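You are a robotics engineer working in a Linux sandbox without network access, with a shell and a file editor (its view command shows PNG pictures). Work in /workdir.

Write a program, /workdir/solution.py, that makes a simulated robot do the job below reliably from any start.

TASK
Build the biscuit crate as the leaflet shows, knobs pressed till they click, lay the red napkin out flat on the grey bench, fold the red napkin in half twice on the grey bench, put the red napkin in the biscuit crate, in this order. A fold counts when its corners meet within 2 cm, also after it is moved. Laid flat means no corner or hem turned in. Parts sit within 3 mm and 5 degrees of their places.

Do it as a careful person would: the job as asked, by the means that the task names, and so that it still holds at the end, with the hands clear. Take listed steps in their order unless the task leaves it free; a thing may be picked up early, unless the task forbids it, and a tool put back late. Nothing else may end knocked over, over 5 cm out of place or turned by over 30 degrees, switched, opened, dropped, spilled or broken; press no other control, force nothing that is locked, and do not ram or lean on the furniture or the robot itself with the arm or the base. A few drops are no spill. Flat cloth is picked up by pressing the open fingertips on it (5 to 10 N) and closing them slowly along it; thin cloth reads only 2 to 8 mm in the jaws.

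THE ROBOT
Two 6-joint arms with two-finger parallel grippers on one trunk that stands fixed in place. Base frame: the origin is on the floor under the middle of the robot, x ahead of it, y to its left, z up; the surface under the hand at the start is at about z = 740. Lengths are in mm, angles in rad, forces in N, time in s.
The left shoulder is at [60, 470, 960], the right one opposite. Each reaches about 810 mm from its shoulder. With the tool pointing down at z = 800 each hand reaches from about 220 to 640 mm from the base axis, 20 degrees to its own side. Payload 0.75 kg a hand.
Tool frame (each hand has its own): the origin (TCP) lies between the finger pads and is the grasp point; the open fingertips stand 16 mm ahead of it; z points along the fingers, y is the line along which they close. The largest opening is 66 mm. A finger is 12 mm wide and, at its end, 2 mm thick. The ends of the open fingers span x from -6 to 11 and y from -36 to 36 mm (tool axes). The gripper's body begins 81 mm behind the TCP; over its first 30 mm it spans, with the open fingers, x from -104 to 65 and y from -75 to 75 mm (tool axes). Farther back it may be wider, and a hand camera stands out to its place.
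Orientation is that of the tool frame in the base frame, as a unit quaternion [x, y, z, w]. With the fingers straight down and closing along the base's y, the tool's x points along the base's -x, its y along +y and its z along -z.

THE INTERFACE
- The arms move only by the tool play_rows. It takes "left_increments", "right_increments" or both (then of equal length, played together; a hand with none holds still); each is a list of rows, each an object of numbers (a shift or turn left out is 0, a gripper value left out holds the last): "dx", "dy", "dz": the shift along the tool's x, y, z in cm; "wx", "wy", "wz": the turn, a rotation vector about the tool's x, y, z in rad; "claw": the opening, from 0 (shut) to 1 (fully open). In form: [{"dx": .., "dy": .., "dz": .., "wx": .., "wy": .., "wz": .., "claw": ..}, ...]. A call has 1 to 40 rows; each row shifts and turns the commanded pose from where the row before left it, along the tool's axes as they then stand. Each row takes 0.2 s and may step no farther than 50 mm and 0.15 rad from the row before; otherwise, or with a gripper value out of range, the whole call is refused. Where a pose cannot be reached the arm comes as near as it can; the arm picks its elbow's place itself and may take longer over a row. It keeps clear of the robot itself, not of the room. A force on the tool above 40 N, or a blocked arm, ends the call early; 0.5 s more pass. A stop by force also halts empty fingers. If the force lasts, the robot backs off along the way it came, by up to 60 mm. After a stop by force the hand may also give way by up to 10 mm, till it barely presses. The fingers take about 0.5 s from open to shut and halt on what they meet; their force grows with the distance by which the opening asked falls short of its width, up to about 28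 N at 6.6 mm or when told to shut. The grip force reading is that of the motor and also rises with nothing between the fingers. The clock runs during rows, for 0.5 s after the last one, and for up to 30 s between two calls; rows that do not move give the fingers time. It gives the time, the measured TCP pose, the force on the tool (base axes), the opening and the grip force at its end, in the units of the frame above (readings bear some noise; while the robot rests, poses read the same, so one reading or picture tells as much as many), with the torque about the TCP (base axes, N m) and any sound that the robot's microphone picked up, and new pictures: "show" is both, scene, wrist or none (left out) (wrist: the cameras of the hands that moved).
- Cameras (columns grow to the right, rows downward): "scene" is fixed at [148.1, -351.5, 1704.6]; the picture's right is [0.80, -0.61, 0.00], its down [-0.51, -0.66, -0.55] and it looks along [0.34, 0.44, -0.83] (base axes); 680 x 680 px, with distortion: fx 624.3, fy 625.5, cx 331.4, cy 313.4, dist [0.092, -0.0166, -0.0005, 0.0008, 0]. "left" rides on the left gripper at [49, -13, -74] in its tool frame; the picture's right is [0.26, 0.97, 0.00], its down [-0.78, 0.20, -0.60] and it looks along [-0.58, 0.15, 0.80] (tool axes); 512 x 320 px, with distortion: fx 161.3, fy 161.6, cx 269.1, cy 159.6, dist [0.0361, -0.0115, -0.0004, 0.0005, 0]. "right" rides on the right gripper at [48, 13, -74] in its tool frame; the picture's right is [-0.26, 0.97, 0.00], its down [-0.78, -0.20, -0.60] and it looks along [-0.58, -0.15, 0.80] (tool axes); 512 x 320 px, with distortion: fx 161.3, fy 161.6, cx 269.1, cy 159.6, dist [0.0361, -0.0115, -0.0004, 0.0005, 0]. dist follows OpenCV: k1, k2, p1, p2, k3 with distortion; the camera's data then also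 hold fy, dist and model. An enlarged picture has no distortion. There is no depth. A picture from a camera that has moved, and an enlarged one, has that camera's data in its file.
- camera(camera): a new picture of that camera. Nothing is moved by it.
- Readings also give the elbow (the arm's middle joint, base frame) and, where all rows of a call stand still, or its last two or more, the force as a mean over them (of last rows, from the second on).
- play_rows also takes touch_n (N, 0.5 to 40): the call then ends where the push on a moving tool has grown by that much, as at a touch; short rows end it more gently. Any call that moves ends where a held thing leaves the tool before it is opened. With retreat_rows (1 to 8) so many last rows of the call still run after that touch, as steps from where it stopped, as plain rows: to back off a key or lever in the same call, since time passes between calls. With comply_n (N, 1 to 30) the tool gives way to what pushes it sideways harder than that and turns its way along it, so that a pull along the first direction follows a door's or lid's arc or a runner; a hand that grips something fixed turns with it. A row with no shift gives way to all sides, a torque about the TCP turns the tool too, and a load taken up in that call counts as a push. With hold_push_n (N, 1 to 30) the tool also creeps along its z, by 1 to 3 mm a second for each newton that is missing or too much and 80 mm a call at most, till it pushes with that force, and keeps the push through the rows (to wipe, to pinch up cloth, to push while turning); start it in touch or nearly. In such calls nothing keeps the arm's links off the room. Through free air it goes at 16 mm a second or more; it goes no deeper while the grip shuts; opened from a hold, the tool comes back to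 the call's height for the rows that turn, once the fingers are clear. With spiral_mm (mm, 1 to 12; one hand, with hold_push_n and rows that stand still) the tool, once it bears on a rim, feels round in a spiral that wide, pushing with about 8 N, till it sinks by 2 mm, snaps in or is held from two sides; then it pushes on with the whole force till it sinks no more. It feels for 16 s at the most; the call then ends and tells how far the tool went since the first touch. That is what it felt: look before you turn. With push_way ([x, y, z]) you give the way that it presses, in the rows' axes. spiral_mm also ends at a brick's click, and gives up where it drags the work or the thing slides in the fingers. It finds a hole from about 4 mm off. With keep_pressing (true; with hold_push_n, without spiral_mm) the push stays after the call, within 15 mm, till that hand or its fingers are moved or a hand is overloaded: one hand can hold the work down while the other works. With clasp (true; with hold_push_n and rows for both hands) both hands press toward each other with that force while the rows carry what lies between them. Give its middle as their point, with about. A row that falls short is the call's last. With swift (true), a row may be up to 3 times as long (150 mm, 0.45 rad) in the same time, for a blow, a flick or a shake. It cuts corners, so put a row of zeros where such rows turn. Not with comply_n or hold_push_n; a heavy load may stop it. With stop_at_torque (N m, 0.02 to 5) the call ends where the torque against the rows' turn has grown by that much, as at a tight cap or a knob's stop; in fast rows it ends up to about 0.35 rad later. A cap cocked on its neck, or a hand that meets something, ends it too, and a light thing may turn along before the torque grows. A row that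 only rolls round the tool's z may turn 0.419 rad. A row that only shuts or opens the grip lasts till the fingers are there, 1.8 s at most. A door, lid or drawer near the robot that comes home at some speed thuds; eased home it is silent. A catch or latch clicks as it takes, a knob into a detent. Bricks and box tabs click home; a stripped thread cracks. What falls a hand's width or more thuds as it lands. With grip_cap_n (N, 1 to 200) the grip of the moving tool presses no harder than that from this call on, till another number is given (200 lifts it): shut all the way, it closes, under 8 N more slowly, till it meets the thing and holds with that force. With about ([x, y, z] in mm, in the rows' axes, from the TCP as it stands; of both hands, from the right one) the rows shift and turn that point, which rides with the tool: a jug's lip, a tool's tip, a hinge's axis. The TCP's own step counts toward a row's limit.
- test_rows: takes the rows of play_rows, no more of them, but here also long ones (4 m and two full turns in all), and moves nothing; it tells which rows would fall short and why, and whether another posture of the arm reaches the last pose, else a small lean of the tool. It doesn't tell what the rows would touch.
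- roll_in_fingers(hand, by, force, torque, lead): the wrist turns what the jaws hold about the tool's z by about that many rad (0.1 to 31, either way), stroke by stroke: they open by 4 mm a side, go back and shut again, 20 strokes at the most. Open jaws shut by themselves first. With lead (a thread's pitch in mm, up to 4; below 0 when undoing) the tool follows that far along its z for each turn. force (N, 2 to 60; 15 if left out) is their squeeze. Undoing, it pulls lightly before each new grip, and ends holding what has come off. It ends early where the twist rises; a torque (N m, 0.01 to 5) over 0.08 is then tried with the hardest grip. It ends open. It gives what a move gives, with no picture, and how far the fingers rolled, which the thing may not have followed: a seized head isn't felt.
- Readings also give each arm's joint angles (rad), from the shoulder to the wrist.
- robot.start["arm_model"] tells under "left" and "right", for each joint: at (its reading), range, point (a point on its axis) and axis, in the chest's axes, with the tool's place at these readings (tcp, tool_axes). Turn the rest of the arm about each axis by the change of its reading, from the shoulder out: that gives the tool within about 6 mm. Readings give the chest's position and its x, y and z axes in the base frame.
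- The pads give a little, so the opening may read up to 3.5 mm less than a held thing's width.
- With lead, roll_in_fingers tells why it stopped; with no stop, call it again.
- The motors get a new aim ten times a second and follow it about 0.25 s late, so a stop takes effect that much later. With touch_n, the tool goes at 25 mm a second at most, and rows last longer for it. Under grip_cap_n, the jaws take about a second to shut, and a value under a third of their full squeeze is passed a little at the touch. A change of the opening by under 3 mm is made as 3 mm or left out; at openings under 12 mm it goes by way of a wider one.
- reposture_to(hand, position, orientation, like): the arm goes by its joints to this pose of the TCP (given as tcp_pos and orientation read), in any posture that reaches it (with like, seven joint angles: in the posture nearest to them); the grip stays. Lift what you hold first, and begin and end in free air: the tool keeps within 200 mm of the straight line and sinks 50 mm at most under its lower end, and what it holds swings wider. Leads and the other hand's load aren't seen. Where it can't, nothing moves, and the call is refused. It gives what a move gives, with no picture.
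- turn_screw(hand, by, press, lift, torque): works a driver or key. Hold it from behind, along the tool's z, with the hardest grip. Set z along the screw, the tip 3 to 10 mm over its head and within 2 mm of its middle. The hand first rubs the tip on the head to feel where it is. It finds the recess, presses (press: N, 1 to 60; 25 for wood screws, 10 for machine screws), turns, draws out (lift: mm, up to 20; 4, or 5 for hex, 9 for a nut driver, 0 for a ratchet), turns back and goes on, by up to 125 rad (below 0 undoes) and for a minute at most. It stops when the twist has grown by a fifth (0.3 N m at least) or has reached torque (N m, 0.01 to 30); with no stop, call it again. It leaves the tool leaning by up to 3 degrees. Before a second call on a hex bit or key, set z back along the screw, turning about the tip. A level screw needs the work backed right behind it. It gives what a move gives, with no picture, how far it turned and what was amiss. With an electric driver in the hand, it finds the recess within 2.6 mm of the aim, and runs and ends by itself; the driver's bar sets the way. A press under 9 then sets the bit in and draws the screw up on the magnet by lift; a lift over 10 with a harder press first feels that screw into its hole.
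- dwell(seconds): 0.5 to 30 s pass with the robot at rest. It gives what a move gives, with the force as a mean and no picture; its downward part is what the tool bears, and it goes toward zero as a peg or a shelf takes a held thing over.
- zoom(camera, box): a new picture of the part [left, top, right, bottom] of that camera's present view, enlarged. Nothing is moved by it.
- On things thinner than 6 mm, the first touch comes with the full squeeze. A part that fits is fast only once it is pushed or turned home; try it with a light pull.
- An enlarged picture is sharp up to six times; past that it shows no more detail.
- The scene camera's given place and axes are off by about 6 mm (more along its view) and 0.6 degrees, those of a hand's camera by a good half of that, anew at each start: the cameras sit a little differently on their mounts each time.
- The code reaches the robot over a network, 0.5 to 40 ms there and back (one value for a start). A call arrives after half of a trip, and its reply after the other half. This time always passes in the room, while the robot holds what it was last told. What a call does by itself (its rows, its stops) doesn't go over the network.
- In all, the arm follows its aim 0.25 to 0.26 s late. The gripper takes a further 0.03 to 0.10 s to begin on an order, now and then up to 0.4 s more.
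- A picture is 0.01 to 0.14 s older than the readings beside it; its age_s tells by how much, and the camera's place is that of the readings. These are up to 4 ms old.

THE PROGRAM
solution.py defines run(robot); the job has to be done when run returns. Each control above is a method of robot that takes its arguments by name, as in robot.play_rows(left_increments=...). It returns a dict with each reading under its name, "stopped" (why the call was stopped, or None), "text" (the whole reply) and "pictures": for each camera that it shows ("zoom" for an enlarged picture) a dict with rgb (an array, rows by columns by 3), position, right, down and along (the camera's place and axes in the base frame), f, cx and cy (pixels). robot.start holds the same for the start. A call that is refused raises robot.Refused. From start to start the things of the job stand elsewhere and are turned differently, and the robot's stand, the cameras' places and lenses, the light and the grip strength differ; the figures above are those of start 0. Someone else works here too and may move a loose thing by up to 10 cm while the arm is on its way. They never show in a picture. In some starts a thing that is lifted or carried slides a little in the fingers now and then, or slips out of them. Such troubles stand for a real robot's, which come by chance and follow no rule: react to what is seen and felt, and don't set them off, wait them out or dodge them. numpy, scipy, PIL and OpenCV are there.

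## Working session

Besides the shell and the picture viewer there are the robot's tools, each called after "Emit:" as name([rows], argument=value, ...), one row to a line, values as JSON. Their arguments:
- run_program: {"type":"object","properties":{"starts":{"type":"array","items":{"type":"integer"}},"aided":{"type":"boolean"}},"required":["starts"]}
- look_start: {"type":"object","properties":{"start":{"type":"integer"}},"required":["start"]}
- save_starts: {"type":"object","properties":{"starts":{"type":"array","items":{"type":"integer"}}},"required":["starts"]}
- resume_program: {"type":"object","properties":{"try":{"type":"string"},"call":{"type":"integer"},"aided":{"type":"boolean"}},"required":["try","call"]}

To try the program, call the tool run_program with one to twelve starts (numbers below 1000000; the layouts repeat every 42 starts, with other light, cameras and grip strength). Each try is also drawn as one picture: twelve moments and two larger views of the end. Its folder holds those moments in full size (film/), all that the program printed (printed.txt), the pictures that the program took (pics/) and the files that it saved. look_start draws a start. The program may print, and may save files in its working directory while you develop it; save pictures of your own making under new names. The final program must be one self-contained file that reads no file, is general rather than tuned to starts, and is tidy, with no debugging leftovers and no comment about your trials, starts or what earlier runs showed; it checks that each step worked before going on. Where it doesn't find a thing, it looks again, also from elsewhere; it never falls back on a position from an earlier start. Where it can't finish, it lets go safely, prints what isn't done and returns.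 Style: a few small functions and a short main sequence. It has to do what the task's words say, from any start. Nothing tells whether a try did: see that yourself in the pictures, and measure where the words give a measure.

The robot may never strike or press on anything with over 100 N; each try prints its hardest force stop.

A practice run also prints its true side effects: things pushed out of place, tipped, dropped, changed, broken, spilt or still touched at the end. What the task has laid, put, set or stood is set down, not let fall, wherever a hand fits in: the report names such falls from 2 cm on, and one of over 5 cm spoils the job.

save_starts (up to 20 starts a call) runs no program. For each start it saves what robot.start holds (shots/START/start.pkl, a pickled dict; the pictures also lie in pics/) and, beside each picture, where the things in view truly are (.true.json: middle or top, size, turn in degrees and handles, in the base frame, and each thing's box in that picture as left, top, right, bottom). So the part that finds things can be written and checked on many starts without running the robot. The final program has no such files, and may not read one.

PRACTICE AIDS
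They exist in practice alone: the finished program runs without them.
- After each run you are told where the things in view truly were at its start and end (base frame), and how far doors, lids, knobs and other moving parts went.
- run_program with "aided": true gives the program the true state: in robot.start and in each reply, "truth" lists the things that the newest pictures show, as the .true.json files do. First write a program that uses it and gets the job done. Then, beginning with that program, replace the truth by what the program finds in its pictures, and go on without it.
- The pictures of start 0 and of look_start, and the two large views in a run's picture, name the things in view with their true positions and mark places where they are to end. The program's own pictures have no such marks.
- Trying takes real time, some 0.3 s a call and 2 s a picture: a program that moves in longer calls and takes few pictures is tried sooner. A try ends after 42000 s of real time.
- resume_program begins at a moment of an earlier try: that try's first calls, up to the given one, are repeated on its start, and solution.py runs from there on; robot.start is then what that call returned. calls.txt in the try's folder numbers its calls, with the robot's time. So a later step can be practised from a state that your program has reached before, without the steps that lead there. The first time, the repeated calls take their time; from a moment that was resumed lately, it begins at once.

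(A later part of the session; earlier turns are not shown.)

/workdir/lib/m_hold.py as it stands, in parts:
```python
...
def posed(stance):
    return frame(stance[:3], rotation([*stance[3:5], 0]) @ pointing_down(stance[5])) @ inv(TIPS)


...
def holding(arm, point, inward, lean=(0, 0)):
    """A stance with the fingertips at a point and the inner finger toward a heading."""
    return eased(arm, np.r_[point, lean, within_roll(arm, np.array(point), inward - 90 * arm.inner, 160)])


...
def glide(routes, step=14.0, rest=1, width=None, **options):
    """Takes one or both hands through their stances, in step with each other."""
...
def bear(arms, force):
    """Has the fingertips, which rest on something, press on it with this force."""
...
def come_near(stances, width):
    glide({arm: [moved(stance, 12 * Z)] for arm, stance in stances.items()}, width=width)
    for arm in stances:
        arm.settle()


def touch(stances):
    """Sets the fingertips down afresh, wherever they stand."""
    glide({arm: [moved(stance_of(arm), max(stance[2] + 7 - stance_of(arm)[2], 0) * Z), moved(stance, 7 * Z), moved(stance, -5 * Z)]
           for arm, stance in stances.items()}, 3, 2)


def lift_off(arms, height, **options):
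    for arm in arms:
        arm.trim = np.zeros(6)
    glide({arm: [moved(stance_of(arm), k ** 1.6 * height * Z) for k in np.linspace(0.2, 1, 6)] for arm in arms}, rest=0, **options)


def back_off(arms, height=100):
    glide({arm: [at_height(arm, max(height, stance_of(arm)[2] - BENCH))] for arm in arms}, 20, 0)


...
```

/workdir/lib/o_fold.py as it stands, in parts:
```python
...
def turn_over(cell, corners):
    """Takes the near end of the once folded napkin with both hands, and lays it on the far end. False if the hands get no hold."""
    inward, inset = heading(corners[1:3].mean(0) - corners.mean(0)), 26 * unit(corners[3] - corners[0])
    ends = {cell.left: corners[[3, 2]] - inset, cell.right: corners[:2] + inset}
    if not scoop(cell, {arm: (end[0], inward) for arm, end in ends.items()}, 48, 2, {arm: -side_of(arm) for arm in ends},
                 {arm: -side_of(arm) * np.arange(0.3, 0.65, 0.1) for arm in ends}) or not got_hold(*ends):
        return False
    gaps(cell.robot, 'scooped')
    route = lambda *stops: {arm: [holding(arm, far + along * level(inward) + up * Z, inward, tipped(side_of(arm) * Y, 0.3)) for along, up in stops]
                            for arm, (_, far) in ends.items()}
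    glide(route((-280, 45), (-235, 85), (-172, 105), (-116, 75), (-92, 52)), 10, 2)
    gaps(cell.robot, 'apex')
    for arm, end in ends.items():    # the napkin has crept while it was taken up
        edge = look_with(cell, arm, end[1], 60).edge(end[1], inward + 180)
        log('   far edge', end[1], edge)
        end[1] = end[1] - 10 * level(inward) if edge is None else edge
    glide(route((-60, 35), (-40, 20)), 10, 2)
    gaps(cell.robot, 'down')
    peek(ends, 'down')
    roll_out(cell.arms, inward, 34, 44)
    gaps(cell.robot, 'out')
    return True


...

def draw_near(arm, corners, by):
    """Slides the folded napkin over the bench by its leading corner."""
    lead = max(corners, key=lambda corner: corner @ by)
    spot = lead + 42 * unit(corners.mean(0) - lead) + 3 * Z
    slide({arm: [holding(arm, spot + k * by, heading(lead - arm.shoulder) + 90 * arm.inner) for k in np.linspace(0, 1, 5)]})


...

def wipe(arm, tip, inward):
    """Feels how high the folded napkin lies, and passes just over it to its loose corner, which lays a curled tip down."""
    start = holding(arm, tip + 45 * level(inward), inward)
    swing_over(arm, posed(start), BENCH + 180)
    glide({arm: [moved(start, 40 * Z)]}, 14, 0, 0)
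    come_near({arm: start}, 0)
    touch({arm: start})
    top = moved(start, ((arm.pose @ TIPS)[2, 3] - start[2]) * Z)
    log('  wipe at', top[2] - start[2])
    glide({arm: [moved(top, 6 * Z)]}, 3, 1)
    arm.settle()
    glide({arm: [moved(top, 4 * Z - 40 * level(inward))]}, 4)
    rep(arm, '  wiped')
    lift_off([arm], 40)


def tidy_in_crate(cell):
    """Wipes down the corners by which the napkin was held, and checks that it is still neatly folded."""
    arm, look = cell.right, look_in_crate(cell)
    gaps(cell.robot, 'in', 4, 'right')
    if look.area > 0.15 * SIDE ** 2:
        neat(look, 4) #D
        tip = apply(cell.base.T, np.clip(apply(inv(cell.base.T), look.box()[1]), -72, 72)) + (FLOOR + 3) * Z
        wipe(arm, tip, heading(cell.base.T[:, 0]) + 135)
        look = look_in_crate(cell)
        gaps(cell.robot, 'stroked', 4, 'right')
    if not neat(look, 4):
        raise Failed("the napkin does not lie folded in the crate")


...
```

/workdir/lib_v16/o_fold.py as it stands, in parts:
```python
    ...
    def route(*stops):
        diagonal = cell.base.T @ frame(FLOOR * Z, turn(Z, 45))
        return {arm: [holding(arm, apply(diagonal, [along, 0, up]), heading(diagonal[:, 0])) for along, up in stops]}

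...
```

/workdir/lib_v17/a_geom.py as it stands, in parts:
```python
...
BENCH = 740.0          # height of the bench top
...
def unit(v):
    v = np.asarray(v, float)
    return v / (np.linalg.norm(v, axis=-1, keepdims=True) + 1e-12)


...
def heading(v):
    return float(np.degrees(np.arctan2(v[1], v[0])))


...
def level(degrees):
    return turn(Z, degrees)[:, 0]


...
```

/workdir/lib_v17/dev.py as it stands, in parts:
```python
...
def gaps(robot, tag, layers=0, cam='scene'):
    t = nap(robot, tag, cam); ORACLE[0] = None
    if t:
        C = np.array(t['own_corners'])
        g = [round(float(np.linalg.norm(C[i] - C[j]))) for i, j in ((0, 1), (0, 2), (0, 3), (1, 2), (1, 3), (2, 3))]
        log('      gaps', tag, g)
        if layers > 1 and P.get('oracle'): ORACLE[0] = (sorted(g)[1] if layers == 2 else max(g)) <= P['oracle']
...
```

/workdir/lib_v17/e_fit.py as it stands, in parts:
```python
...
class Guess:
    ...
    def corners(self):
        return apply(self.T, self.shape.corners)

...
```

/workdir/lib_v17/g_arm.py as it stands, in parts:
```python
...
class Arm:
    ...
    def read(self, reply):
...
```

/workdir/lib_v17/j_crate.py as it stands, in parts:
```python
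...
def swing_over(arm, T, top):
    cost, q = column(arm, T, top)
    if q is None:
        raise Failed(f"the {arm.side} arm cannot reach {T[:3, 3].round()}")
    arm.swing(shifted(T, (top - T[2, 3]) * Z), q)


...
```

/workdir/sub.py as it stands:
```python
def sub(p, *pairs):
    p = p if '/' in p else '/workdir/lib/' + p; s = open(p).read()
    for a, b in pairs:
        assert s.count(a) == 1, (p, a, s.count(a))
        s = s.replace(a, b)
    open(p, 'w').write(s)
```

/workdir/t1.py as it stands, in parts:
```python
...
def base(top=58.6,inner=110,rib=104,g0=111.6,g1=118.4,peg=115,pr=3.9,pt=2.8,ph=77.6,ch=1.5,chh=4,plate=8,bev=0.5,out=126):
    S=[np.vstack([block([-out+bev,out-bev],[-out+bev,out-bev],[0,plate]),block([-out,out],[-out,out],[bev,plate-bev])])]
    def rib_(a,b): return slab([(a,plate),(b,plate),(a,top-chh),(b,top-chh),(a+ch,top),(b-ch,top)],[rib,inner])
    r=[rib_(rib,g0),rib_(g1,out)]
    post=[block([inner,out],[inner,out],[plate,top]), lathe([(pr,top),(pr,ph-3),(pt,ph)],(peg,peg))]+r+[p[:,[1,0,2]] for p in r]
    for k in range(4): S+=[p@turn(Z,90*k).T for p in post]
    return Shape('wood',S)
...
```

```bash
cd /workdir; cat lib/dev.py; cat lib/n_flat.py; cat lib/l_napkin.py
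```

```text
import time, pickle, os
np.set_printoptions(precision=1, suppress=True, linewidth=200)
LOG = open('log.txt', 'w')
CLOCK = [0.0, 0]; SEEN = {}
def log(*a):
    print('%4.0f #%d' % tuple(CLOCK), *['%.2f' % x if isinstance(x, float) else x for x in a], file=LOG); LOG.flush()
class Spy:
    def __init__(s, robot): s.r = robot; s.start = robot.start; s.Refused = robot.Refused
    def __getattr__(s, n):
        f = getattr(s.r, n)
        def g(**k):
            CLOCK[1] += 1
            r = f(**k)
            if 'clock' in r: CLOCK[0] = r['clock']
            if P.get('jaws') and 'left_width' in r: log('      jaws', n, {a: b for a, b in k.items() if 'incr' not in a and n == 'play_rows'}, [np.round([row['claw'] * 66 for row in v if 'claw' in row][-2:], 1).tolist() for a, v in k.items() if 'incr' in a], r['left_width'], r['left_grasp_force'], '|', r['right_width'], r['right_grasp_force'])
            for name in {t['name'] for t in r.get('truth', [])}:
                for c in [np.array(t['centre']) for t in r['truth'] if t['name'] == name and 'centre' in t and 'napkin' not in name]:
                    old = SEEN.setdefault(name, [])
                    if all(np.linalg.norm(c - o) > 12 for o in old):
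                        old.append(c)
                        if c[2] < 800 and CLOCK[1] > 8: log('   TRUTH', name, c)
            if r.get('stopped'): log('   STOP', n, r['stopped'][:150])
            for l in r.get('text', '').split('\n'):
                if 'out of reach' in l: log('   SHORT', l[:200])
            for l in r.get('text', '').split('\n'):
                if 'sound' in l or 'hear' in l: log('   SOUND', l[:150])
            return r
        return g
def rep(a, tag=''):
    g = gap(a.goal, a.pose)
    log(tag, a.side[0], 'p', a.pose[:3, 3], 'err', g[:3], np.degrees(g[3:]), 'F', a.force, 'w', a.width)
def truths(robot, cam='scene'):
    return robot.camera(camera=cam).get('truth', [])
def truth(robot, name, cam='scene'):
    return [t for t in truths(robot, cam) if t['name'] == name]
def true_frame(t,z=740,dyaw=90):
    return frame([*t['centre'][:2],z],turn(Z,t['yaw']+dyaw))
def deg(g): return np.r_[g[:3], np.degrees(g[3:])]
def draw(name, views, things, others=()):
    ims=[]
    for pic, eye in views:
        im = pic.rgb.copy()
        for t in things:
            pts,px,n,free=visible_edges(t,list(things)+[o for o in others if o not in things],pic,eye.T,False)
            for p,f in zip(px,free):
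                x,y=p.astype(int); im[y:y+2,x:x+2]=(0,255,255) if f else (0,0,255)
        k=400/im.shape[0]
        ims.append(cv2.resize(im,None,fx=k,fy=k,interpolation=cv2.INTER_AREA if k<1 else cv2.INTER_CUBIC))
    cv2.imwrite('v%04d_%s.jpg' % (CLOCK[1], name), np.hstack(ims)[..., ::-1])
def checkpoint(cell, name):
    import copy
    r = cell.robot
    for o in (cell, cell.scene, *cell.arms, *[a.camera for a in cell.arms]): o.robot = None
    shapes = {id(globals()[n]): n for n in ('BASE', 'RAIL', 'RED', 'CREAM', 'GREEN', 'KNOB', 'RACK')}
    state = dict(call=CLOCK[1], scene_eye=cell.scene_eye, things=[(t.T, shapes[id(t.shape)], cell.built.get(t)) for t in cell.things],
                 arms=[{k: v for k, v in a.__dict__.items() if k not in ('camera', 'robot', 'holding')} for a in cell.arms], start=r.start)
    for o in (cell, cell.scene, *cell.arms, *[a.camera for a in cell.arms]): o.robot = r
    pickle.dump(state, open('%s%d.pkl' % (name, CLOCK[1]), 'wb')); log('CHECKPOINT', name)
def restore(robot, path, call=None):
    state = pickle.load(open(path, 'rb')); now = robot.start
    robot.start = state['start']; CLOCK[1] = call or state['call']
    cell = Cell(robot); cell.scene_eye = state['scene_eye']
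    for a, d in zip(cell.arms, state['arms']): a.__dict__.update(d)
    if call:
        now = robot.dwell(seconds=0.5)
        for a in cell.arms:
            a.read(now); a.goal, a.q, a.aim, a.at, a.trim = a.pose, a.joints, a.told(a.joints), a.joints, np.zeros(6)
    for T, n, place in state['things']:
        t = Guess(T, globals()[n]); cell.things.append(t)
        if place is not None: cell.built[t] = place
        if n == 'BASE': cell.base = t
        if n == 'RACK': cell.rack = t
    return cell
def draw_look(look, middle, half, name='look', marks=()):
    h = half * 1.15; n = 330 if half > 120 else 200
    xs = middle[0] + np.linspace(h, -h, n); ys = middle[1] + np.linspace(h, -h, n)
    P = np.stack(np.broadcast_arrays(xs[:, None], ys[None, :], 741.), -1)
    im = cv2.remap(look.picture.rgb, (look.picture.project(P, look.eye) - 0.5).astype(np.float32), None, cv2.INTER_LINEAR)
    px = lambda p: (int((middle[1] + h - p[1]) * (n - 1) / (2 * h)), int((middle[0] + h - p[0]) * (n - 1) / (2 * h)))
    for T in marks:
        if np.ndim(T) == 1: cv2.circle(im, px(T), 3, (0, 0, 255), 1)
        else:
            for d in (X, Y): cv2.line(im, px(T[:3, 3]), px(apply(T, 30 * d)), (0, 0, 255), 1)
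    cv2.imwrite(('v%04d_%s.jpg' if half > 120 or PEEK[0] else 'h%04d_%s.jpg') % (CLOCK[1], name), im[..., ::-1])
    p = look.picture
    if not marks: pickle.dump(dict(rgb=p.rgb, f=p.f, centre=p.centre, eye=look.eye, white=p.white, middle=middle, half=half), open('v%04d_%s.pkl' % (CLOCK[1], name), 'wb'))
def snap(arm, at, tag, half=55):
    pic = arm.camera.shoot(arm.camera.box_round(np.asarray(at) + block([-half, half], [-half, half], [0, 25]), arm.eye(arm.joints), 0))
    cv2.imwrite('p%04d_%s.jpg' % (CLOCK[1], tag), pic.rgb[..., ::-1])
ORACLE = [None]
def gaps(robot, tag, layers=0, cam='scene'):
    t = nap(robot, tag, cam); ORACLE[0] = None
    if t:
        C = np.array(t['own_corners'])
        g = [round(float(np.linalg.norm(C[i] - C[j]))) for i, j in ((0, 1), (0, 2), (0, 3), (1, 2), (1, 3), (2, 3))]
        log('      gaps', tag, g)
        if layers > 1 and P.get('oracle'): ORACLE[0] = (sorted(g)[1] if layers == 2 else max(g)) <= P['oracle']
def nap(robot, tag='', cam='scene'):
    if 'truth' not in robot.start: return
    r = robot.camera(camera=cam)
    if tag in ('hang2', 'end') or tag[:1] == '!': cv2.imwrite('v%04d_s_%s.jpg' % (CLOCK[1], tag), np.asarray(r['pictures'][cam]['rgb'])[..., ::-1])
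    for t in r.get('truth', []):
        if 'napkin' in t['name']:
            log('   NAP', tag, np.array(t['own_corners']).astype(int).tolist(), t['lies_open'], t['top_z']); return t
PEEK = [False]; P = {}
def peek(arms, tag, half=40):
    if PEEK[0]:
        for a in arms: snap(a, stance_of(a)[:3] - 8 * Z, tag + a.side[0], half); rep(a, '    ' + tag)
def next_params():
    import json
    todo = json.load(open('/workdir/tmp/params.json')); json.dump(todo[1:], open('/workdir/tmp/params.json', 'w'))
    P.update(todo[0]); log('PARAMS', todo[0])
def zoomed(cell, at, tag, half=200):
    pic = cell.scene.shoot(cell.scene.box_round(np.asarray(at) + block([-half, half], [-half, half], [0]), cell.scene_eye, 0))
    cv2.imwrite('p%04d_%s.jpg' % (CLOCK[1], tag), pic.rgb[..., ::-1])
def trace(cell, tag):
    F = cell.base.T @ frame(FLOOR * Z, turn(Z, 45)); arm = cell.right
    t = nap(cell.robot, tag, 'left')
    if t: log('TRACE', apply(inv(F), (arm.pose @ TIPS)[:3, 3]).round(), apply(inv(F), np.array(t['own_corners']))[[3, 0, 1, 2]].round().astype(int).tolist())
    if PEEK[0]: snap(cell.left, apply(F, [60, 0, 60]), tag, 130)


# ---------------------------------------------------------------- laying the napkin flat

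MIDDLE = np.array([450, 0, BENCH + 1])   # where the napkin is laid out and folded
SPAN = SIDE - 2 * DEPTH + 2              # how far apart the hands are when they hold the two ends of a hem


def by_corner(T):
    """The places on a corner's two hems where it can be taken, each with the heading into the cloth."""
    return [(apply(T, (DEPTH - 1) * hem), heading(T[:3, :3] @ inward)) for hem, inward in ((X, Y), (Y, X))]


def hardship(cell, arm, hem, inners=(1, -1)):
    return footing(cell, arm, hem[0] + (DEPTH / 2 - 7) * level(hem[1]), hem[1], DEPTH + 16, inners)[0]


def take_best(cell, offers, depth=DEPTH):
    """Of offers (cost, arm, place on the napkin's edge), takes the one that is easiest. Gives the arm, or None."""
    offers = sorted(((cost + cell.chance.uniform(0, 0.7) + 5 * sum(np.linalg.norm(hem[0] - spot) < 25 for spot in cell.missed), arm, hem)
                     for cost, arm, hem in offers), key=lambda offer: offer[0])
    rated = [(cost + hardship(cell, arm, hem), arm, hem) for cost, arm, hem in offers[:24]]
    cost, arm, hem = min(rated, key=lambda offer: offer[0], default=(np.inf, None, None))
    log('take best', cost, arm and arm.side, hem)
    if cost < 9:
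        taken = scoop(cell, {arm: hem}, depth) and got_hold(arm)
        cell.missed = [] if taken else cell.missed[-3:] + [hem[0]]
        return arm if taken else None


def corner_offers(corners, arms):
    return [(50 * max(differs - 0.13, 0), arm, hem) for differs, T in corners for hem in by_corner(T) for arm in arms]


def rim_offers(look, arms, away_from):
    """Places on the napkin's outline: the cheapest are those on a hem, far from a given point."""
    rim = look.rim()
    far = np.array([np.linalg.norm(point - away_from) for point, _, _ in rim])
    return [(4.5 - 2 * hemlike + (far.max() - d) / 30, arm, (point, inward)) for (point, inward, hemlike), d in zip(rim, far) for arm in arms]


def side_offers(look, tail, arm):
    """Places on the outline of the trailed napkin, about a third of a hem's length from its end."""
    for point, inward, hemlike in look.rim():
        far = np.linalg.norm(point - tail)
        if 80 < far < 150:
            yield abs(far - 112) / 25 + 4 * (1 - hemlike), arm, (point, inward)


def trail(arm, start, end, twist=0.0):
    """Lifts the napkin till it hangs free from one hand, and lowers it on a slope from one place to another,
    so that its lowest corner lies open behind."""
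    start, end, now = np.r_[start, BENCH], np.r_[end, BENCH], stance_of(arm)
    x, y, facing = min(now[0], 590), now[1], now[5] + 90 * arm.inner
    stops = [x, max(y, -400), BENCH + 200], [x, max(y, -380), BENCH + 445], [x, max(y, min(start[1], -190)), BENCH + 445]
    stances = [holding(arm, stop, facing) for stop in stops]
    arm.inner, inward = -side_of(arm), heading(start - end) + twist
    glide({arm: stances + [holding(arm, start + 445 * Z, inward)]}, 22, 5)
    nap(arm.robot, 'hung')
    glide({arm: [holding(arm, start + k * (end - start) + up * Z, inward) for k, up in ((0.25, 385), (0.6, 270), (1, 120))]})


def put_aside(cell):
    """Sees to it that the napkin is out of the crate's way, at the far right of the bench."""
    for _ in range(8):
        look = find_napkin(cell, (480, -270))
        nap(cell.robot, 'aside')
        log('in lane', np.sum(look.points[:, 0] < 535) * DOT ** 2, look.area)
        if np.sum(look.points[:, 0] < 535) * DOT ** 2 < 300:
            return
        arm = take_best(cell, corner_offers(look.corners(), [cell.right]) + rim_offers(look, [cell.right], look.points.mean(0)))
        if arm:
            trail(arm, (632, -215), (640, -410))
            let_go(arm)
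    raise Failed("the napkin is in the crate's way")


def abreast(cell):
    """How each hand's inner finger has to point for the hands to stand side by side without twisting what they hold."""
    turned = wrap(90 - heading(stance_of(cell.left) - stance_of(cell.right)))
    return {arm: np.clip(stance_of(arm)[5] + turned + 44 * side_of(arm), -146, 146) - 44 * side_of(arm) + 90 * arm.inner for arm in cell.arms}


def hands_apart(cell):
    return np.linalg.norm((stance_of(cell.left) - stance_of(cell.right))[:3])


def draw_out(cell, span, unsure=None):
    """Hangs the napkin from both hands in front of the bench, and draws it on to the bench over the edge, which wipes it open.
    A hand that may have either hem of its corner is turned toward the other hand."""
    inwards = {arm: -75 * side_of(arm) if arm is unsure else inward for arm, inward in abreast(cell).items()}
    route = lambda *stops: {arm: [holding(arm, [x, side_of(arm) * span / 2, BENCH + up], inward) for x, up in stops] for arm, inward in inwards.items()}
    log('lay out', span, [round(wrap(v)) for v in inwards.values()])
    back_off(cell.arms, 130)
    glide(route((380, 345), (210, 345)), 24, 2)
    nap(cell.robot, 'hang2')
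    glide(route((210, 150), (260, 80)), 18)
    glide(route((400, 45), (540, 34), (602, 24)))


def lay_out(cell, span=SPAN, unsure=None):
    draw_out(cell, span, unsure)
    roll_out(cell.arms, 0, 24, 32)


def by_the_tail(cell, other):
    """With the hem beside the opposite corner in the other hand, the napkin hangs with a neighbouring corner lowest.
    Drawn out, it shows that corner, and the other hand takes it. False if no corner lies open there."""
    log('span')
    draw_out(cell, min(hands_apart(cell) + 8, 300))
    nap(cell.robot, 'tri')
    let_go(other)
    for _ in range(2):
        look = look_over(cell, other, (400, 0))
        apex = look.points[np.argmin(look.points[:, 0])]
        near = [(differs, T) for differs, T in look.corners() if T[0, 3] < min(apex[0] + 45, 450)]
        log('apex', apex, [(round(d, 2), T[:2, 3].round()) for d, T in near])
        if take_best(cell, corner_offers(near, [other]) + (rim_offers(look, [other], apex + 400 * X) if apex[0] < 410 else [])):
            return True
    return False


def next_corner(cell, holder):
    """With one corner in a hand, trails the napkin over the bench and gets a neighbouring corner into the other hand.
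    Where the first hand turns out to hold no corner, the other takes over by the trailing end. Gives the hand that was first, or None."""
    for _ in range(7):
        other, side = cell.other(holder), side_of(holder)
        park(other)
        trail(holder, (320, -150 * side), (575, 205 * side), cell.chance.uniform(-40, 40))
        nap(cell.robot, 'kite')
        look, head = look_over(cell, other, (420, -20 * side), 210), stance_of(holder)[:3] * [1, 1, 0] + BENCH * Z
        if look.area < 0.1 * SIDE ** 2 or np.linalg.norm(look.points - head, axis=1).min() > 130:
            break
        tail = look.points[np.argmax((look.points - head) @ [-0.6, -0.8 * side, 0])]
        length, corners = np.linalg.norm(tail - head), [(c, np.linalg.norm(c[1][:3, 3] - head)) for c in look.corners()]
        flanks = [c for c, far in corners if c[0] < 0.165 and 170 < far < min(length - 70, 275)]
        log('KITE', length, tail, [(round(c[0], 2), round(far)) for c, far in corners], 'flanks', len(flanks), 'hems', 1)
        if length <= 335:
            offers = corner_offers([c for c, far in corners if far > 170], [other]) + rim_offers(look, [other], head + 100 * Z)
            if not any(take_best(cell, offers) for _ in range(2)):
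                break
            let_go(holder)
            holder = other
        elif take_best(cell, corner_offers(flanks, [other])) or take_best(cell, side_offers(look, tail, other)) and by_the_tail(cell, other):
            return holder
    let_go(holder)


def pluck_up(cell, look):
    """Pinches the napkin somewhere well inside its outline. Gives the arm, or None."""
< truncated lines 273-276 >
... arm, spot) and got_hold(arm) else None


def hem_hold(cell, arm, inner, look, corners, end, toward, inward):
    """Where a hand takes a hem by one end: next to a corner that lies open, or else well away from it.
    Gives a cost, whether it is next to the corner, and the place."""
    outline = look.outline()
    ways = [(4.0, False, (outline[np.argmin(np.linalg.norm(outline - end - 80 * unit(toward - end), axis=1))], inward))]
    for differs, T in corners:
        if np.linalg.norm(T[:3, 3] - end) < 50 and abs(wrap(heading(T[:, 0]) - inward, 90)) < 25:
            ways += [(25 * max(differs - 0.12, 0) + abs(wrap(hold[1] - inward)) / 90, True, hold) for hold in by_corner(T)]
    return min(((cost + hardship(cell, arm, hold, [inner]), at_corner, hold) for cost, at_corner, hold in ways), key=lambda way: way[0])


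def lay_anew(cell, look):
    """Takes a napkin that lies fairly open by its near or its far hem, and lays it out again."""
    box, corners, offers = look.box(), look.corners(), []
    for ends, inners in itertools.product((box[[3, 0]], box[[2, 1]]), ((-1, 1), (1, 1), (-1, -1))):
        inward = heading(box.mean(0) - ends.mean(0))
        costs, at_corners, holds = zip(*(hem_hold(cell, arm, inner, look, corners, *pair, inward)
                                         for arm, inner, pair in zip(cell.arms, inners, (ends, ends[::-1]))))
        if np.linalg.norm(holds[0][0] - holds[1][0]) > (218 if sum(inners) else 166):
            offers.append((sum(costs) + cell.chance.uniform(0, 2), all(at_corners), holds, inners))
    cost, by_corners, holds, inners = min(offers, key=lambda offer: offer[0], default=(np.inf, False, None, None))
    log('take hem', cost, by_corners, holds, inners, [round(o[0], 1) for o in offers], [(round(d, 2), T[:2, 3].round()) for d, T in corners])
    if cost < 16 and scoop(cell, dict(zip(cell.arms, holds)), inners=dict(zip(cell.arms, inners))) and got_hold(*cell.arms):
        lay_out(cell, SPAN if by_corners else hands_apart(cell) + 6)


def open_up(cell, look):
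    """Gets two neighbouring corners of a crumpled or folded napkin into the hands, and lays it out."""
    holder = take_best(cell, corner_offers(look.corners(), cell.arms) + rim_offers(look, cell.arms, look.points.mean(0)))
    holder = holder or pluck_up(cell, look)
    holder = holder and next_corner(cell, holder)
    if holder:
        lay_out(cell, unsure=holder)


def in_place(corners):
    """Whether the napkin lies about square to the robot, where both hands can take it by the middle."""
    return np.all(np.abs(corners.mean(0) - MIDDLE)[:2] < 40) and abs(heading(corners[1] - corners[0])) < 14


def smooth(cell, corners):
    """Strokes the corners of the open napkin down, two at a time."""
    for pair in (corners[[3, 0]], corners[[2, 1]]):
        stances = {}
        for arm, corner in zip(cell.arms, pair):
            _, stance, arm.inner = footing(cell, arm, corner, heading(corners.mean(0) - corner), 0)
            stances.update({} if stance is None else {arm: stance})
        if stances:
            stroke(stances)


def lay_flat(cell):
    """Works on the napkin, however it lies, till it is flat. Gives its corners."""
    near = (520, -150)
    while cell.has_time():
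        look, near = find_napkin(cell, near), MIDDLE
        nap(cell.robot, 'round')
        if len(look.squares()) > 61 and in_place(look.box()):
            lies_flat(look) #D
            smooth(cell, look.box())
            look = find_napkin(cell, MIDDLE)
            nap(cell.robot, 'smooth')
            if lies_flat(look) and in_place(look.box()):
                checkpoint(cell, 'flat')
                return look.box()
        cell.layings = (cell.layings + 1) % 6 if look.area > 0.62 * SIDE ** 2 else 0
        (lay_anew if cell.layings else open_up)(cell, look)
    raise Failed("the napkin is not laid flat")


# ---------------------------------------------------------------- seeing the napkin

SIDE, CHECK, STRIPE = 327.0, 38.5, 12.0  # the napkin's side, and the pitch and width of its pale stripes
DOT = 1.5                                # mm to a pixel of the map
MAP = np.stack(np.meshgrid(np.arange(190, 730, DOT), np.arange(-700, 380, DOT), [BENCH + 1]), -1)[:, :, 0]


def weave(u, v):
    """The dye at a point, measured from the napkin's white corner: 0 is white or off the napkin, 1 is red."""
    inside = (np.minimum(u, v) > 0) & (np.maximum(u, v) < SIDE)
    return np.float32(inside * (0.5 * (u % CHECK > STRIPE) + 0.5 * (v % CHECK > STRIPE)))


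def disc(radius):
    return cv2.getStructuringElement(cv2.MORPH_ELLIPSE, (2 * int(radius / DOT) + 1,) * 2)


def sample(chart, points):
    """The values of a map at a sheet of points."""
    return cv2.remap(np.float32(chart), np.float32((points[..., :2] - MAP[0, 0, :2]) / DOT), None, cv2.INTER_LINEAR)


def patch(T, half):
    """A square sheet of points round the origin of T, one for each pixel."""
    span = np.arange(-int(half / DOT), int(half / DOT) + 1) * DOT
    return apply(T, np.stack(np.meshgrid(span, span, [0]), -1)[:, :, 0])


def unlike(dye, free, pattern, weights):
    """For each place of a pattern on a map, how much they differ where the view is free, and how much of the view is free."""
    over = lambda chart, kernel: cv2.filter2D(np.float32(chart), -1, np.float32(kernel), borderType=cv2.BORDER_CONSTANT)
    seen = np.maximum(over(free, weights), 1e-3)
    squares = over(free * dye ** 2, weights) - 2 * over(free * dye, weights * pattern) + over(free, weights * pattern ** 2)
    return np.sqrt(np.maximum(squares, 0) / seen), seen / weights.sum()


class Look:
    """The bench as it would look from straight above: its dye, where the view is free, and where the napkin is."""

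    def __init__(self, things, picture, eye, floor=0.0, forearm=()):
        at = np.float32(picture.project(MAP + floor * Z, eye) - 0.5)
        flat = lambda image: cv2.remap(np.float32(image), at, None, cv2.INTER_LINEAR)
        hidden = (paint(things, lambda p: picture.project(p, eye), eye, tuple(picture.size)) >= 0) | (picture.likeness("robot") > 0.5)
        for point in forearm:
            radius = 26 * picture.f / max(apply(inv(eye), point)[2], 50)
            hidden |= cv2.circle(np.zeros(hidden.shape, np.uint8), picture.project(point, eye).astype(int).tolist(), int(radius), 1, -1) > 0
        self.free = flat(~ndimage.binary_dilation(ndimage.binary_opening(hidden, iterations=2), iterations=3)) > 0.99
        self.dye = flat(picture.likeness("pink") + picture.likeness("red")) * self.free / 2
        cloth = (self.dye > 0.25) & (cv2.dilate(np.uint8(self.dye > 0.75), disc(14)) > 0)
        labels = ndimage.label(cv2.morphologyEx(np.uint8(cloth), cv2.MORPH_CLOSE, disc(9)))[0]
        self.mask = ndimage.binary_fill_holes(labels == 1 + np.argmax(np.bincount(labels.ravel(), minlength=2)[1:]))
        self.points = MAP[self.mask]
        self.area = len(self.points) * DOT ** 2
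        self.whole = self.area > 0.1 * SIDE ** 2 and np.sum(cv2.dilate(np.uint8(self.mask), disc(6)) & ~self.free) < 0.004 * len(self.points)
        self.picture, self.eye = picture, eye #D

    def outline(self):
        pixels = max(cv2.findContours(np.uint8(self.mask), cv2.RETR_EXTERNAL, cv2.CHAIN_APPROX_NONE)[0], key=len)[:, 0]
        return ndimage.gaussian_filter1d(MAP[pixels[:, 1], pixels[:, 0]], 2, axis=0, mode="wrap")

    def rim(self):
        """Places all round the outline, each with the heading into the cloth and how well the stripes run with the outline there."""
        outline, places = self.outline(), []
        for point, way in list(zip(outline, np.roll(outline, -14, axis=0) - np.roll(outline, 14, axis=0)))[::8]:
            inward = max(heading(way) + 90, heading(way) - 90, key=lambda h: sample(self.mask, patch(frame(point + 9 * level(h)), 6)).sum())
            dye = sample(self.dye, patch(frame(point + 27 * level(inward), turn(Z, inward)), 26))
            places.append((point, inward, (dye.mean(0).var() + dye.mean(1).var()) / (dye.var() + 1e-3)))
        return places

    def corners(self):
        """The napkin's own corners that lie open on the bench, the clearest first: how unlike the pattern each is,
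        and its pose (x and y along its hems)."""
        window = tuple(slice(s.start, s.stop, 2) for s in ndimage.find_objects(cv2.dilate(np.uint8(self.mask), disc(45)))[0])
        trials = []
        for number, angle in itertools.product(range(4), range(0, 360, 4)):
            local = patch(frame(R=turn(Z, -angle)), 58)
            depth = local[..., :2].min(-1)
            weights = (depth > -13) * ramp(np.linalg.norm(local, axis=-1), 58, 30)
            uv = (local - [SIDE / 2, SIDE / 2, 0]) @ turn(Z, 90 * number).T + SIDE / 2
            pattern = cv2.GaussianBlur(weave(uv[..., 0], uv[..., 1]), (0, 0), 1.2)
            differs, seen = unlike(self.dye[window], self.free[window], pattern[::2, ::2], weights[::2, ::2])
            trials.append(np.where(seen > 0.85, differs, 1))
        least, which = np.min(trials, axis=0), np.argmin(trials, axis=0)
        best = (least < 0.2) & (least == ndimage.minimum_filter(least, int(30 / DOT)))
        found = [(float(d), frame(p, turn(Z, 4 * (k % 90)))) for d, p, k in zip(least[best], MAP[window][best], which[best])]
        return sorted(found, key=lambda corner: corner[0])

    def squares(self, least=0.55):
        """The middles of the red squares, of which at least so much is to be seen."""
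        _, _, stats, middles = cv2.connectedComponentsWithStats(np.uint8(self.mask & (self.dye > 0.75)), connectivity=4)
        share = stats[:, 4] * (DOT / (CHECK - STRIPE)) ** 2
        return MAP[0, 0, :2] + DOT * middles[(share > least) & (share < 1.45)]

    def edge(self, point, inward):
        """Where the napkin begins along a line through a point; None if it does not begin near there."""
        steps = np.arange(-36, 37.0)
        line_up = apply(frame(point, turn(Z, inward)), np.stack(np.meshgrid(steps, np.arange(-13, 14), [0]), -1)[:, :, 0])
        cloth = (2 * (sample(self.dye, line_up).mean(0) > 0.2) - 1) * (sample(self.free, line_up).mean(0) > 0.5)
        at = np.argmin(np.cumsum(cloth))
        if 8 <= at < len(steps) - 9 and cloth[at - 8:at].mean() < -0.5 < 0.5 < cloth[at + 1:at + 9].mean():
            return point + (steps[at] + 0.5) * level(inward)

    def box(self):
        """The four corners of the napkin as it lies: near right, far right, far left, near left."""
        points = np.c_[cv2.boxPoints(cv2.minAreaRect(np.float32(self.points[:, :2]))), [BENCH + 1] * 4]
        return self.trued(points[[np.argmax(points @ level(wrap(heading(points[1] - points[0]), 90) + a)) for a in (-135, -45, 45, 135)]])

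    def trued(self, points):
        """Four rough corners, each moved on to the edges next to it where these are to be seen."""
        corners = points.copy()
        for i, side in itertools.product(range(4), (-1, 1)):
            along, across = (unit(points[(i + k) % 4] - points[i]) for k in (side, -side))
            found = self.edge(points[i] + 30 * along + 8 * across, heading(across))
            corners[i] += 0 if found is None else (found - points[i]) @ across * across
        return corners


def grid_of(places):
    """Numbers the middles of red squares by row and column, from 0. Also gives the grid's two steps."""
    steps = (places[:, None] - places).reshape(-1, 2) @ [1, 1j]
    axes = turn(Z, np.degrees(np.angle((steps[np.abs(np.abs(steps) - CHECK) < 5] ** 4).sum())) / 4)[:2, :2]
    checks = places @ axes / CHECK
    numbers = np.round(checks - np.angle(np.exp(2j * np.pi * checks).sum(0)) / (2 * np.pi))
    return numbers - numbers.min(0), CHECK * axes.T


def lies_flat(look):
    """Whether all the napkin's squares are to be seen, in rows of their full length, with no corner or hem missing round them."""
    places = look.squares()
    log('   squares', len(places), 'area', look.area / SIDE ** 2)
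    if len(places) != 64:
        return False
    numbers, steps = grid_of(places)
    if np.any(numbers.max(0) != 7) or len(np.unique(numbers, axis=0)) < 64:
        return False
    rows, bends = places[np.lexsort(numbers.T)].reshape(8, 8, 2), places - numbers @ steps
    shortest = np.linalg.norm([rows[0] - rows[-1], rows[:, 0] - rows[:, -1]], axis=-1).min()

    def spread(checks):
        weights = np.exp(-2.5 * np.linalg.norm(checks[..., None, :] - numbers, axis=-1))
        return checks @ steps + weights @ bends / weights.sum(-1, keepdims=True)

    uv = np.stack(np.meshgrid(*[np.arange(-9, SIDE + 9, DOT)] * 2, indexing="ij"), -1)
    pattern, checks = weave(uv[..., 0], uv[..., 1]), (uv - (CHECK + STRIPE) / 2) / CHECK
    sheets = [sample(look.dye, spread(np.where(flips, 7 - checks, checks))) for flips in itertools.product((0, 1), repeat=2)]
    dye = min(sheets, key=lambda sheet: np.abs(sheet - pattern).mean())
    missing = cv2.distanceTransform(np.uint8((dye < 0.15) & (cv2.blur(pattern, (3, 3)) > 0.2)), cv2.DIST_L2, 5).max() * DOT
    log('   flat: ripple', float(np.ptp(bends, axis=0).max()), 'missing', float(missing), 'short', float(7 * CHECK - shortest))
    return missing < 4.4 and shortest > 7 * CHECK - 7


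def look_with(cell, arm, middle, half, floor=0.0):
    """A look at a square of the bench with a hand's camera, or with the scene camera."""
    picture, eye = cell.views([np.r_[middle[:2], BENCH] + block([-half, half], [-half, half], [0])], [arm] if arm else [], not arm)[0]
    things = [thing for thing in cell.things if thing is not cell.base or not floor]
    look = Look(things, picture, eye.T, floor, () if arm else cell.right.bones(cell.right.joints)[1])
    draw_look(look, middle, half)
    return look


def look_over(cell, arm, spot, half=190, floor=0.0):
    """A look from above with a free hand."""
    target = np.r_[spot[:2], BENCH]
    distance, steepest = (400, 88) if floor else (140 + half, 75)
    poses = [aimed(arm, target, distance, heading(arm.shoulder - target), elevation) for elevation in (steepest, 65, 55, 45)]
    arm.swing(next((T for T in poses if arm.posture(T) is not None), poses[-1]))
    arm.grip(OPENING, 1)
    return look_with(cell, arm, target, half, floor)


def find_napkin(cell, near=(455, 0), half=360):
    """Looks for the napkin with the scene camera, and with the hands' cameras where that does not show all of it."""
    cell.room_over = relief(cell.things)
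    clear_view(cell, near)
    looks = [look_with(cell, None, near, half)]
    for spot in ((480, -250), (620, -400), (470, 80)):
        park(*cell.arms)
        if looks[-1].whole:
            return looks[-1]
        spot = looks[-1].points.mean(0) if looks[-1].area > 0.04 * SIDE ** 2 else spot
        looks.append(look_over(cell, cell.left if spot[1] > -120 else cell.right, spot, 260))
    park(*cell.arms)
    look = max(looks, key=lambda look: look.area)
    if look.area < 0.1 * SIDE ** 2:
        raise Failed("the napkin is not to be seen")
    return look
```

```bash
cd /workdir; cat exp/w3.py; cat exp/d_t.py; cat exp/d_k.py; cat exp/d_p.py; cat exp/d_f3.py; cat tmp/rel.py; cat lib/h_cell.py
```

```text
def run(robot):
    robot = Spy(robot); next_params()
    cell = restore(robot, '/workdir/runs/' + P['from'], P.get('call')); L, R = cell.arms
    cell.room_over = relief(cell.things)
    try:
        exec(open("/workdir/exp/" + P["do"]).read(), {**globals(), **locals()})
    except Failed as e:
        log('FAILED', e); print('FAILED', e)
PEEK[0] = P.get('peek', False)
corners = laid_corners(cell, 2)
inward = heading(corners[1:3].mean(0) - corners.mean(0)); u = unit(corners[3] - corners[0])
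ends = {L: corners[[3, 2]] - P.get('sideL', 26) * u, R: corners[:2] + P.get('sideR', 26) * u}
depth = P.get('depth', 48); opening = min(depth + 16, 66); k = depth - 48
def plan(arm, point):
    _, stance, arm.inner = footing(cell, arm, point + (depth + 1 - opening / 2) * level(inward), inward, opening, [-side_of(arm)], -side_of(arm) * np.array(P.get('leans', {}).get(arm.side, [0.3, 0.4, 0.5])))
    log('plan', stance); return stance
stances = {arm: plan(arm, ends[arm][0]) for arm in ends}
for arm, stance in stances.items(): swing_over(arm, posed(stance), HOVER)
glide({arm: [moved(stance, 55 * Z)] for arm, stance in stances.items()}, 20, 2, OPENING)
stances = {arm: plan(arm, look_with(cell, arm, ends[arm][0], 60).edge(ends[arm][0], inward)) for arm in ends}
lean = {arm: stances[arm][3:5] for arm in ends}
rises = straddle(stances, opening, 2)
starts = {arm: (tilted(arm, stance_of(arm), -rise / opening), arm.trim) for arm, rise in rises.items()}
pose = lambda arm, w: posed(moved(tilted(arm, starts[arm][0], rises[arm] / max(w, 10)), (opening - w) * 0.5 * arm.inner * level(starts[arm][0][5] + 90)))
stop = P.get('stop', 7)
for _ in range(4):
    widths = np.r_[np.arange(max(a.width for a in ends) - 4, stop + 2, -4), stop]
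    for arm in rises: arm.trim = starts[arm][1]
    if play({arm: [pose(arm, w) for w in widths] for arm in rises}, widths, False, grip_cap_n=200) or 'force' in R.stopped: break
log('TRACE gathered', [(a.width, a.squeeze) for a in ends]); peek([R], 'g', 28)
clamp(ends, P.get('grip', 2.3))
lift_off(ends, 24, grip_cap_n=P.get('cap', 8))
log('TRACE up', [(a.width, a.squeeze) for a in ends])
gaps(robot, 'scooped'); peek([R], 'up')
route = lambda *stops: {arm: [holding(arm, far + along * level(inward) + up * Z, inward, lean[arm]) for along, up in stops] for arm, (_, far) in ends.items()}
glide(route((-280 + k, 45), (-235, 85), (-172, 105 - k), (-116 - k, 75), (-92 - k, 52)), 10, 2)
gaps(robot, 'apex')
for arm, end in ends.items():
    edge = look_with(cell, arm, end[1], 60).edge(end[1], inward + 180)
    end[1] = end[1] - 10 * level(inward) if edge is None else edge
glide(route(*P.get('way', [(-62 - k, 35), (-44 - k, 20)])), 10, 2)
gaps(robot, 'down'); peek([R], 'down')
roll_out(cell.arms, inward, *P.get('roll', (34, 44)))
gaps(robot, 'out')
checkpoint(cell, 'twice')
PEEK[0] = True
arm = R
GRIPS[4] = P.get('grip', 3.0)
F = lambda: cell.base.T @ frame(FLOOR * Z, turn(Z, 135))
route = lambda *stops: {arm: [holding(arm, apply(F(), [along, 0, up]), heading(F()[:, 0])) for along, up in stops]}
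corners = laid_corners(cell, 4)
inward = heading(corners[3] - corners[1])
if not (scoop(cell, {arm: (corners[1], inward)}, P['depth'], 4, {arm: 1}, {arm: [0]}) and got_hold(arm)): raise Failed('no hold')
gaps(robot, 'scooped')
now = stance_of(arm)[:3]
glide({arm: [holding(arm, now + along * level(inward) + up * Z, inward) for along, up in ((25, 60), (110, 180), (120, 290))]}, 14)
gaps(robot, 'hang')
k = P['depth'] - 50
glide(route((60, 325), (85, 220 - k)), 14, 3)
glide(route((85, 190 - k), (50, 140), (5, 88), (-36 + k, 46), (-56 + k, P.get('high', 22))), 8, 2)
gaps(robot, 'laid', cam='right')
peek([arm], 'laid', 70)
roll_out([arm], heading(F()[:, 0]) + 180, *P.get('roll', (8, 44)), 180)
look = look_in_crate(cell)
gaps(robot, 'in', 4, 'right')
snap(arm, apply(F(), [-85, 0, 0]), 'c', 45)
if P.get('pat'):
    C = np.array(nap(robot, 'x', 'right')['own_corners'], float)
    tip = apply(inv(F()), C[2]); log('tip', tip)
    at = lambda along, up: holding(arm, apply(F(), [tip[0] + along, tip[1], up]), heading(F()[:, 0]))
    swing_over(arm, posed(at(40, 3)), BENCH + 180)
    glide({arm: [at(40, 40)]}, 14, 0, 0)
    come_near({arm: at(40, 3)}, 0)
    glide({arm: [at(40, 8), at(4, 7)]}, 4, 1)
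    gaps(robot, 'wiped', cam='right')
    touch({arm: at(4, 3)})
    bear([arm], 8)
    gaps(robot, 'pressed', cam='right')
    lift_off([arm], 40)
    gaps(robot, 'patted', cam='right')
    come_near({arm: at(20, 3)}, 0)
    touch({arm: at(20, 3)})
    bear([arm], 12)
    lift_off([arm], 40)
    gaps(robot, 'patted', cam='right')
    back_off([arm], 180)
    look = look_in_crate(cell)
PEEK[0] = True
arm = R
at = lambda x, y, up=0: holding(arm, [x, y, BENCH + 3 + up], 135)
def press(x, y, force, tag):
    glide({arm: [at(x, y, 35)]}, 10, 1, 0)
    come_near({arm: at(x, y, 8)}, 0); touch({arm: at(x, y)}); bear([arm], force)
    gaps(robot, 'on' + tag, cam='right'); snap(arm, np.array([x, y, BENCH - 5.]), 'on' + tag, 30); log('TRACE', (arm.pose @ TIPS)[:3, 3])
    lift_off([arm], 35); gaps(robot, 'off' + tag, cam='right')
glide({arm: [at(590, -85, 60)]}, 14, 1, 0)
press(604, -88, 8, 'a')
press(598, -94, 15, 'b')
press(606, -78, 15, 'c')
press(604, -98, 15, 'd')
back_off([arm])
PEEK[0] = True
fold_again(cell); checkpoint(cell, 'twice'); put_in(cell); checkpoint(cell, 'in'); tidy_in_crate(cell); log('STOWED'); free_hands(cell)
import re,numpy as np,sys,glob,os
np.set_printoptions(precision=0,suppress=True,linewidth=200)
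for d in sys.argv[1:] or [max(glob.glob('runs/*/'),key=os.path.getmtime)]:
  print(d)
  for l in open(d+'/log.txt'):
    m=re.search(r'NAP (\w+) (\[\[.*\]\])',l)
    if m and m.group(1) not in ('way',):
        C=np.array(eval(m.group(2)),float)
        A=np.array([[1,-1,0],[1,1,0],[0,0,2**.5]])/2**.5
        print(m.group(1).ljust(8), C[3], [ (A@(C[i]-C[3])).round().astype(int).tolist() for i in (0,1,2)], round(max(np.linalg.norm(a-b) for a in C for b in C)))
    elif re.search('TRACE|SCOOPED|clamp|JAM|FAILED|NEAT|PINCHED|STOP|straddle',l): print(l.rstrip()[:110])


# ---------------------------------------------------------------- looking

CLOSE = (3, 1.5, 0.8, 0.6)               # how far (mm) the rounds of a fit look for an edge
NEAR = (8, 5) + CLOSE
FAR = (30, 20, 12) + NEAR
PATIENCE = 7000.0                        # seconds after which nothing is begun anew


class Cell:
    """The robot, and what is known of the things on the bench."""

    def __init__(self, robot):
        self.robot = robot
        self.arms = self.left, self.right = Arm(robot, "left"), Arm(robot, "right")
        self.scene = Camera(robot, "scene")
        self.scene_eye = self.scene.first.eye
        self.things, self.base, self.rack = [], None, None
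        self.watcher = self.right        # the arm whose camera is on the crate
        self.chance = np.random.default_rng(0)     # varies the way of a renewed attempt
        self.missed = []                 # places where the napkin has just not been got hold of
        self.layings = 0                 # how often in a row the open napkin has been laid out anew
        self.unpressed = None            # a knob that is on its peg but not yet pressed home
        self.built = {}                  # the parts on the base, each with its place in the base's frame

    def has_time(self):
        return max(arm.clock for arm in self.arms) < PATIENCE

    def other(self, arm):
        return self.left if arm is self.right else self.right

    def place_crate(self, T):
        self.base.T = T
        for part, place in self.built.items():
            part.T = T @ place

    def views(self, regions, arms=(), scene=True, trust=1.0):
        """Enlarged pictures of each region (a set of points), each with a Guess of its camera."""
        views = []
        if scene:
            eye = Guess(self.scene_eye, None, 0.3 * trust, 0.02 * trust)
            views += [(self.scene.shoot(self.scene.box_round(points, eye.T)), eye) for points in regions]
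        for arm in arms:
            pictures = [arm.camera.shoot(arm.camera.box_round(points, arm.eye(arm.joints))) for points in regions]
            eye = Guess(arm.eye(arm.joints_of(pictures[len(pictures) // 2])), None, trust, 0.15 * trust)
            views += [(picture, eye) for picture in pictures]
        return views

    def fit(self, views, things, reaches=NEAR):
        fit(views, things, [t for t in self.things if t not in things], reaches)


def aimed(arm, target, distance, bearing, elevation, roll=0.0, off=25.0):
    """The tool pose from which the hand's camera sees the target clear of the fingers."""
    sight = -(np.cos(np.radians(elevation)) * level(bearing) + np.sin(np.radians(elevation)) * Z)
    right = unit(np.cross(Z, sight))
    axes = np.column_stack([right, np.cross(sight, right), sight]) @ turn(Z, roll) @ turn(X, -off)
    return frame(target - distance * sight, axes) @ inv(arm.mount)


def park(*arms):
    for arm in arms:
        T = frame([250, 470 if arm.side == "left" else -450, 1020], pointing_down())
        if not np.allclose(arm.goal, T):
            arm.swing(T)


def clear_view(cell, middle):
    """Takes the hands to where they hide least of a place from the scene camera."""
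    arm, eye = cell.right, cell.scene_eye[:3, 3]
    sights = unit(np.r_[middle[:2], BENCH] + block(*[np.linspace(-210, 210, 11)] * 2, [0]) - eye)

    def hidden(T):
        body = arm.bones(arm.posture(T)).reshape(-1, 3) - eye
        return np.mean(np.linalg.norm(np.cross(sights[:, None], body), axis=-1).min(1) < 65)

    park(*cell.arms)
    rest = min(arm.goal, frame([230, -620, 950], pointing_down(-40)), frame([760, -450, 930], pointing_down(0, 50)), key=hidden)
    if rest is not arm.goal:
        arm.swing(rest)


def calibrate(cell, arm, base):
    """Finds the errors of an arm's readings by looking at the crate's base from several sides."""
    side = 1 if arm.side == "left" else -1
    for distance, turned, elevation, roll in ((300, 0, 55, 0), (260, 35, 65, 50), (300, -30, 45, -40), (240, 20, 80, -50),
                                              (360, 30, 40, 10), (260, -15, 60, 60), (330, 0, 70, 0)):
        target = base.T[:3, 3] + 30 * Z
        T = aimed(arm, target, distance, heading(arm.shoulder - target) + side * turned, elevation, side * roll)
        if arm.posture(T) is None:
            continue
        arm.swing(T)
        arm.grip(OPENING, 1)
        base.expect(base.T)
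        picture = arm.camera.shoot()
        eye = Guess(arm.eye(arm.joints_of(picture)), None, 10, 4)
        cell.fit([(picture, eye)], [base], (30,) + FAR)
        pictures = [arm.camera.shoot(arm.camera.box_round(apply(base.T, block(xs, ys, [0, 80])), eye.T, 0))
                    for xs in ((-140, -40), (40, 140)) for ys in ((-140, -40), (40, 140))]
        cell.fit([(picture, eye) for picture in pictures], [base], CLOSE)
        log('cal', arm.side, base.matched, base.seen, gap(eye.prior, eye.T)[:3], np.degrees(gap(eye.prior, eye.T)[3:]))
        if base.share > 0.45:
            arm.learn(arm.joints_of(pictures[2]), eye)
    log('errors', np.degrees(arm.errors[:6]), arm.errors[6:12])
```

```bash
cd /workdir; cp -r lib lib_v18; cat > tmp/e.py <<'EOF'
from sub import sub
sub('lib/o_fold.py',
("""    inward, inset = heading(corners[1:3].mean(0) - corners.mean(0)), 26 * unit(corners[3] - corners[0])
    ends = {cell.left: corners[[3, 2]] - inset, cell.right: corners[:2] + inset}""",
"""    inward, across = heading(corners[1:3].mean(0) - corners.mean(0)), unit(corners[3] - corners[0])
    ends = {cell.left: corners[[3, 2]] - 18 * across, cell.right: corners[:2] + 50 * across}"""),
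("glide(route((-60, 35), (-40, 20)), 10, 2)", "glide(route((-60, 35), (-41, 20)), 10, 2)"),
)
s=open('lib/o_fold.py').read()
a=s.index('def wipe('); b=s.index('def tidy_in_crate')
s=s[:a]+s[b:]
new='''def pat(arm, tip, inward, clear):
    """Presses the folded napkin's loose corner flat, step by step out to its tip."""
    at = lambda back, up: holding(arm, tip + back * level(inward) + up * Z, inward)
    swing_over(arm, posed(at(42, 0)), BENCH + clear)
    glide({arm: [at(42, 40)]}, 14, 0, 0)
    come_near({arm: at(42, 0)}, 0)
    for back in (42, 28, 15):
        touch({arm: at(back, 0)})
        bear([arm], 15)
        gaps(arm.robot, 'on%d' % back, cam='right')
    lift_off([arm], 40)
    back_off([arm], clear)
    gaps(arm.robot, 'patted', cam='right')


'''
s=s.replace('def draw_near(', new+'def draw_near(')
s=s.replace("wipe(arm, tip, heading(cell.base.T[:, 0]) + 135)","pat(arm, tip, heading(cell.base.T[:, 0]) + 135, 180)")
s=s.replace('"""Wipes down the corners by which','"""Presses down the corners by which')
open('lib/o_fold.py','w').write(s)
EOF
python3 tmp/e.py; cat t33.py | head -40; cat lib/g_arm.py | sed -n 1,400p | grep -n "def " 
```

```text
exec(open('t31.py').read())
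for x,y,a in ((350,0,0),(365,10,5),(450,15,80),(475,25,96),(475,5,84),(430,-20,90),(470,35,90)):
    tryit(('turn',x,y,a), lambda c: turn_strip(c, strip_pose(sq(x-450,y,a,SIDE/2))))
for d in itertools.product((-5,17),(-24,24),(-5,5)):
    tryit(('fold2',d), lambda c: turn_over(c,sq(*d,sy=SIDE/2+5,sx=334)))
17:def links(q):
27:def angles(T, near):
41:def off_trunk(q):
48:def between_hands(A, B):
54:def lags(q):
60:def line(start, *stops, step=25.0):
70:def stop_in(reply):
78:    def __init__(self, robot, side):
91:    def read(self, reply):
101:    def pose(self):
104:    def bones(self, q):
109:    def told(self, q):
112:    def forward(self, q, errors):
115:    def posture(self, T, near=EASY, slack=0.0):
125:    def postures(self, path, q, slack=0.0):
136:    def joints_of(self, picture):
139:    def eye(self, q, errors=None):
143:    def learn(self, q, eye):
153:    def aim_for(self, q, lead=True):
161:    def aims(self, path, lead):
167:    def took(self, reply, path, aims):
175:    def play(self, path, width=None, lead=True, **options):
178:    def move(self, *stops, step=25.0, rest=0, **options):
182:    def grip(self, width, rows=3, **options):
185:    def settle(self):
190:    def relax(self, rows=2):
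194:    def leaning(self, force):
200:    def lean_on(self, force):
204:    def rise(self, height, step=25.0):
215:    def off_wall(self, T, q):
221:    def swing(self, T, q=None):
233:    def raised(self, q):
246:    def reposture(self, T, q):
257:    def by_rows(self, q):
261:    def by_joints(self, q):
275:def play(paths, width=None, lead=True, **options):
280:def send(paths, aims, width=None, jaws=None, **options):
```

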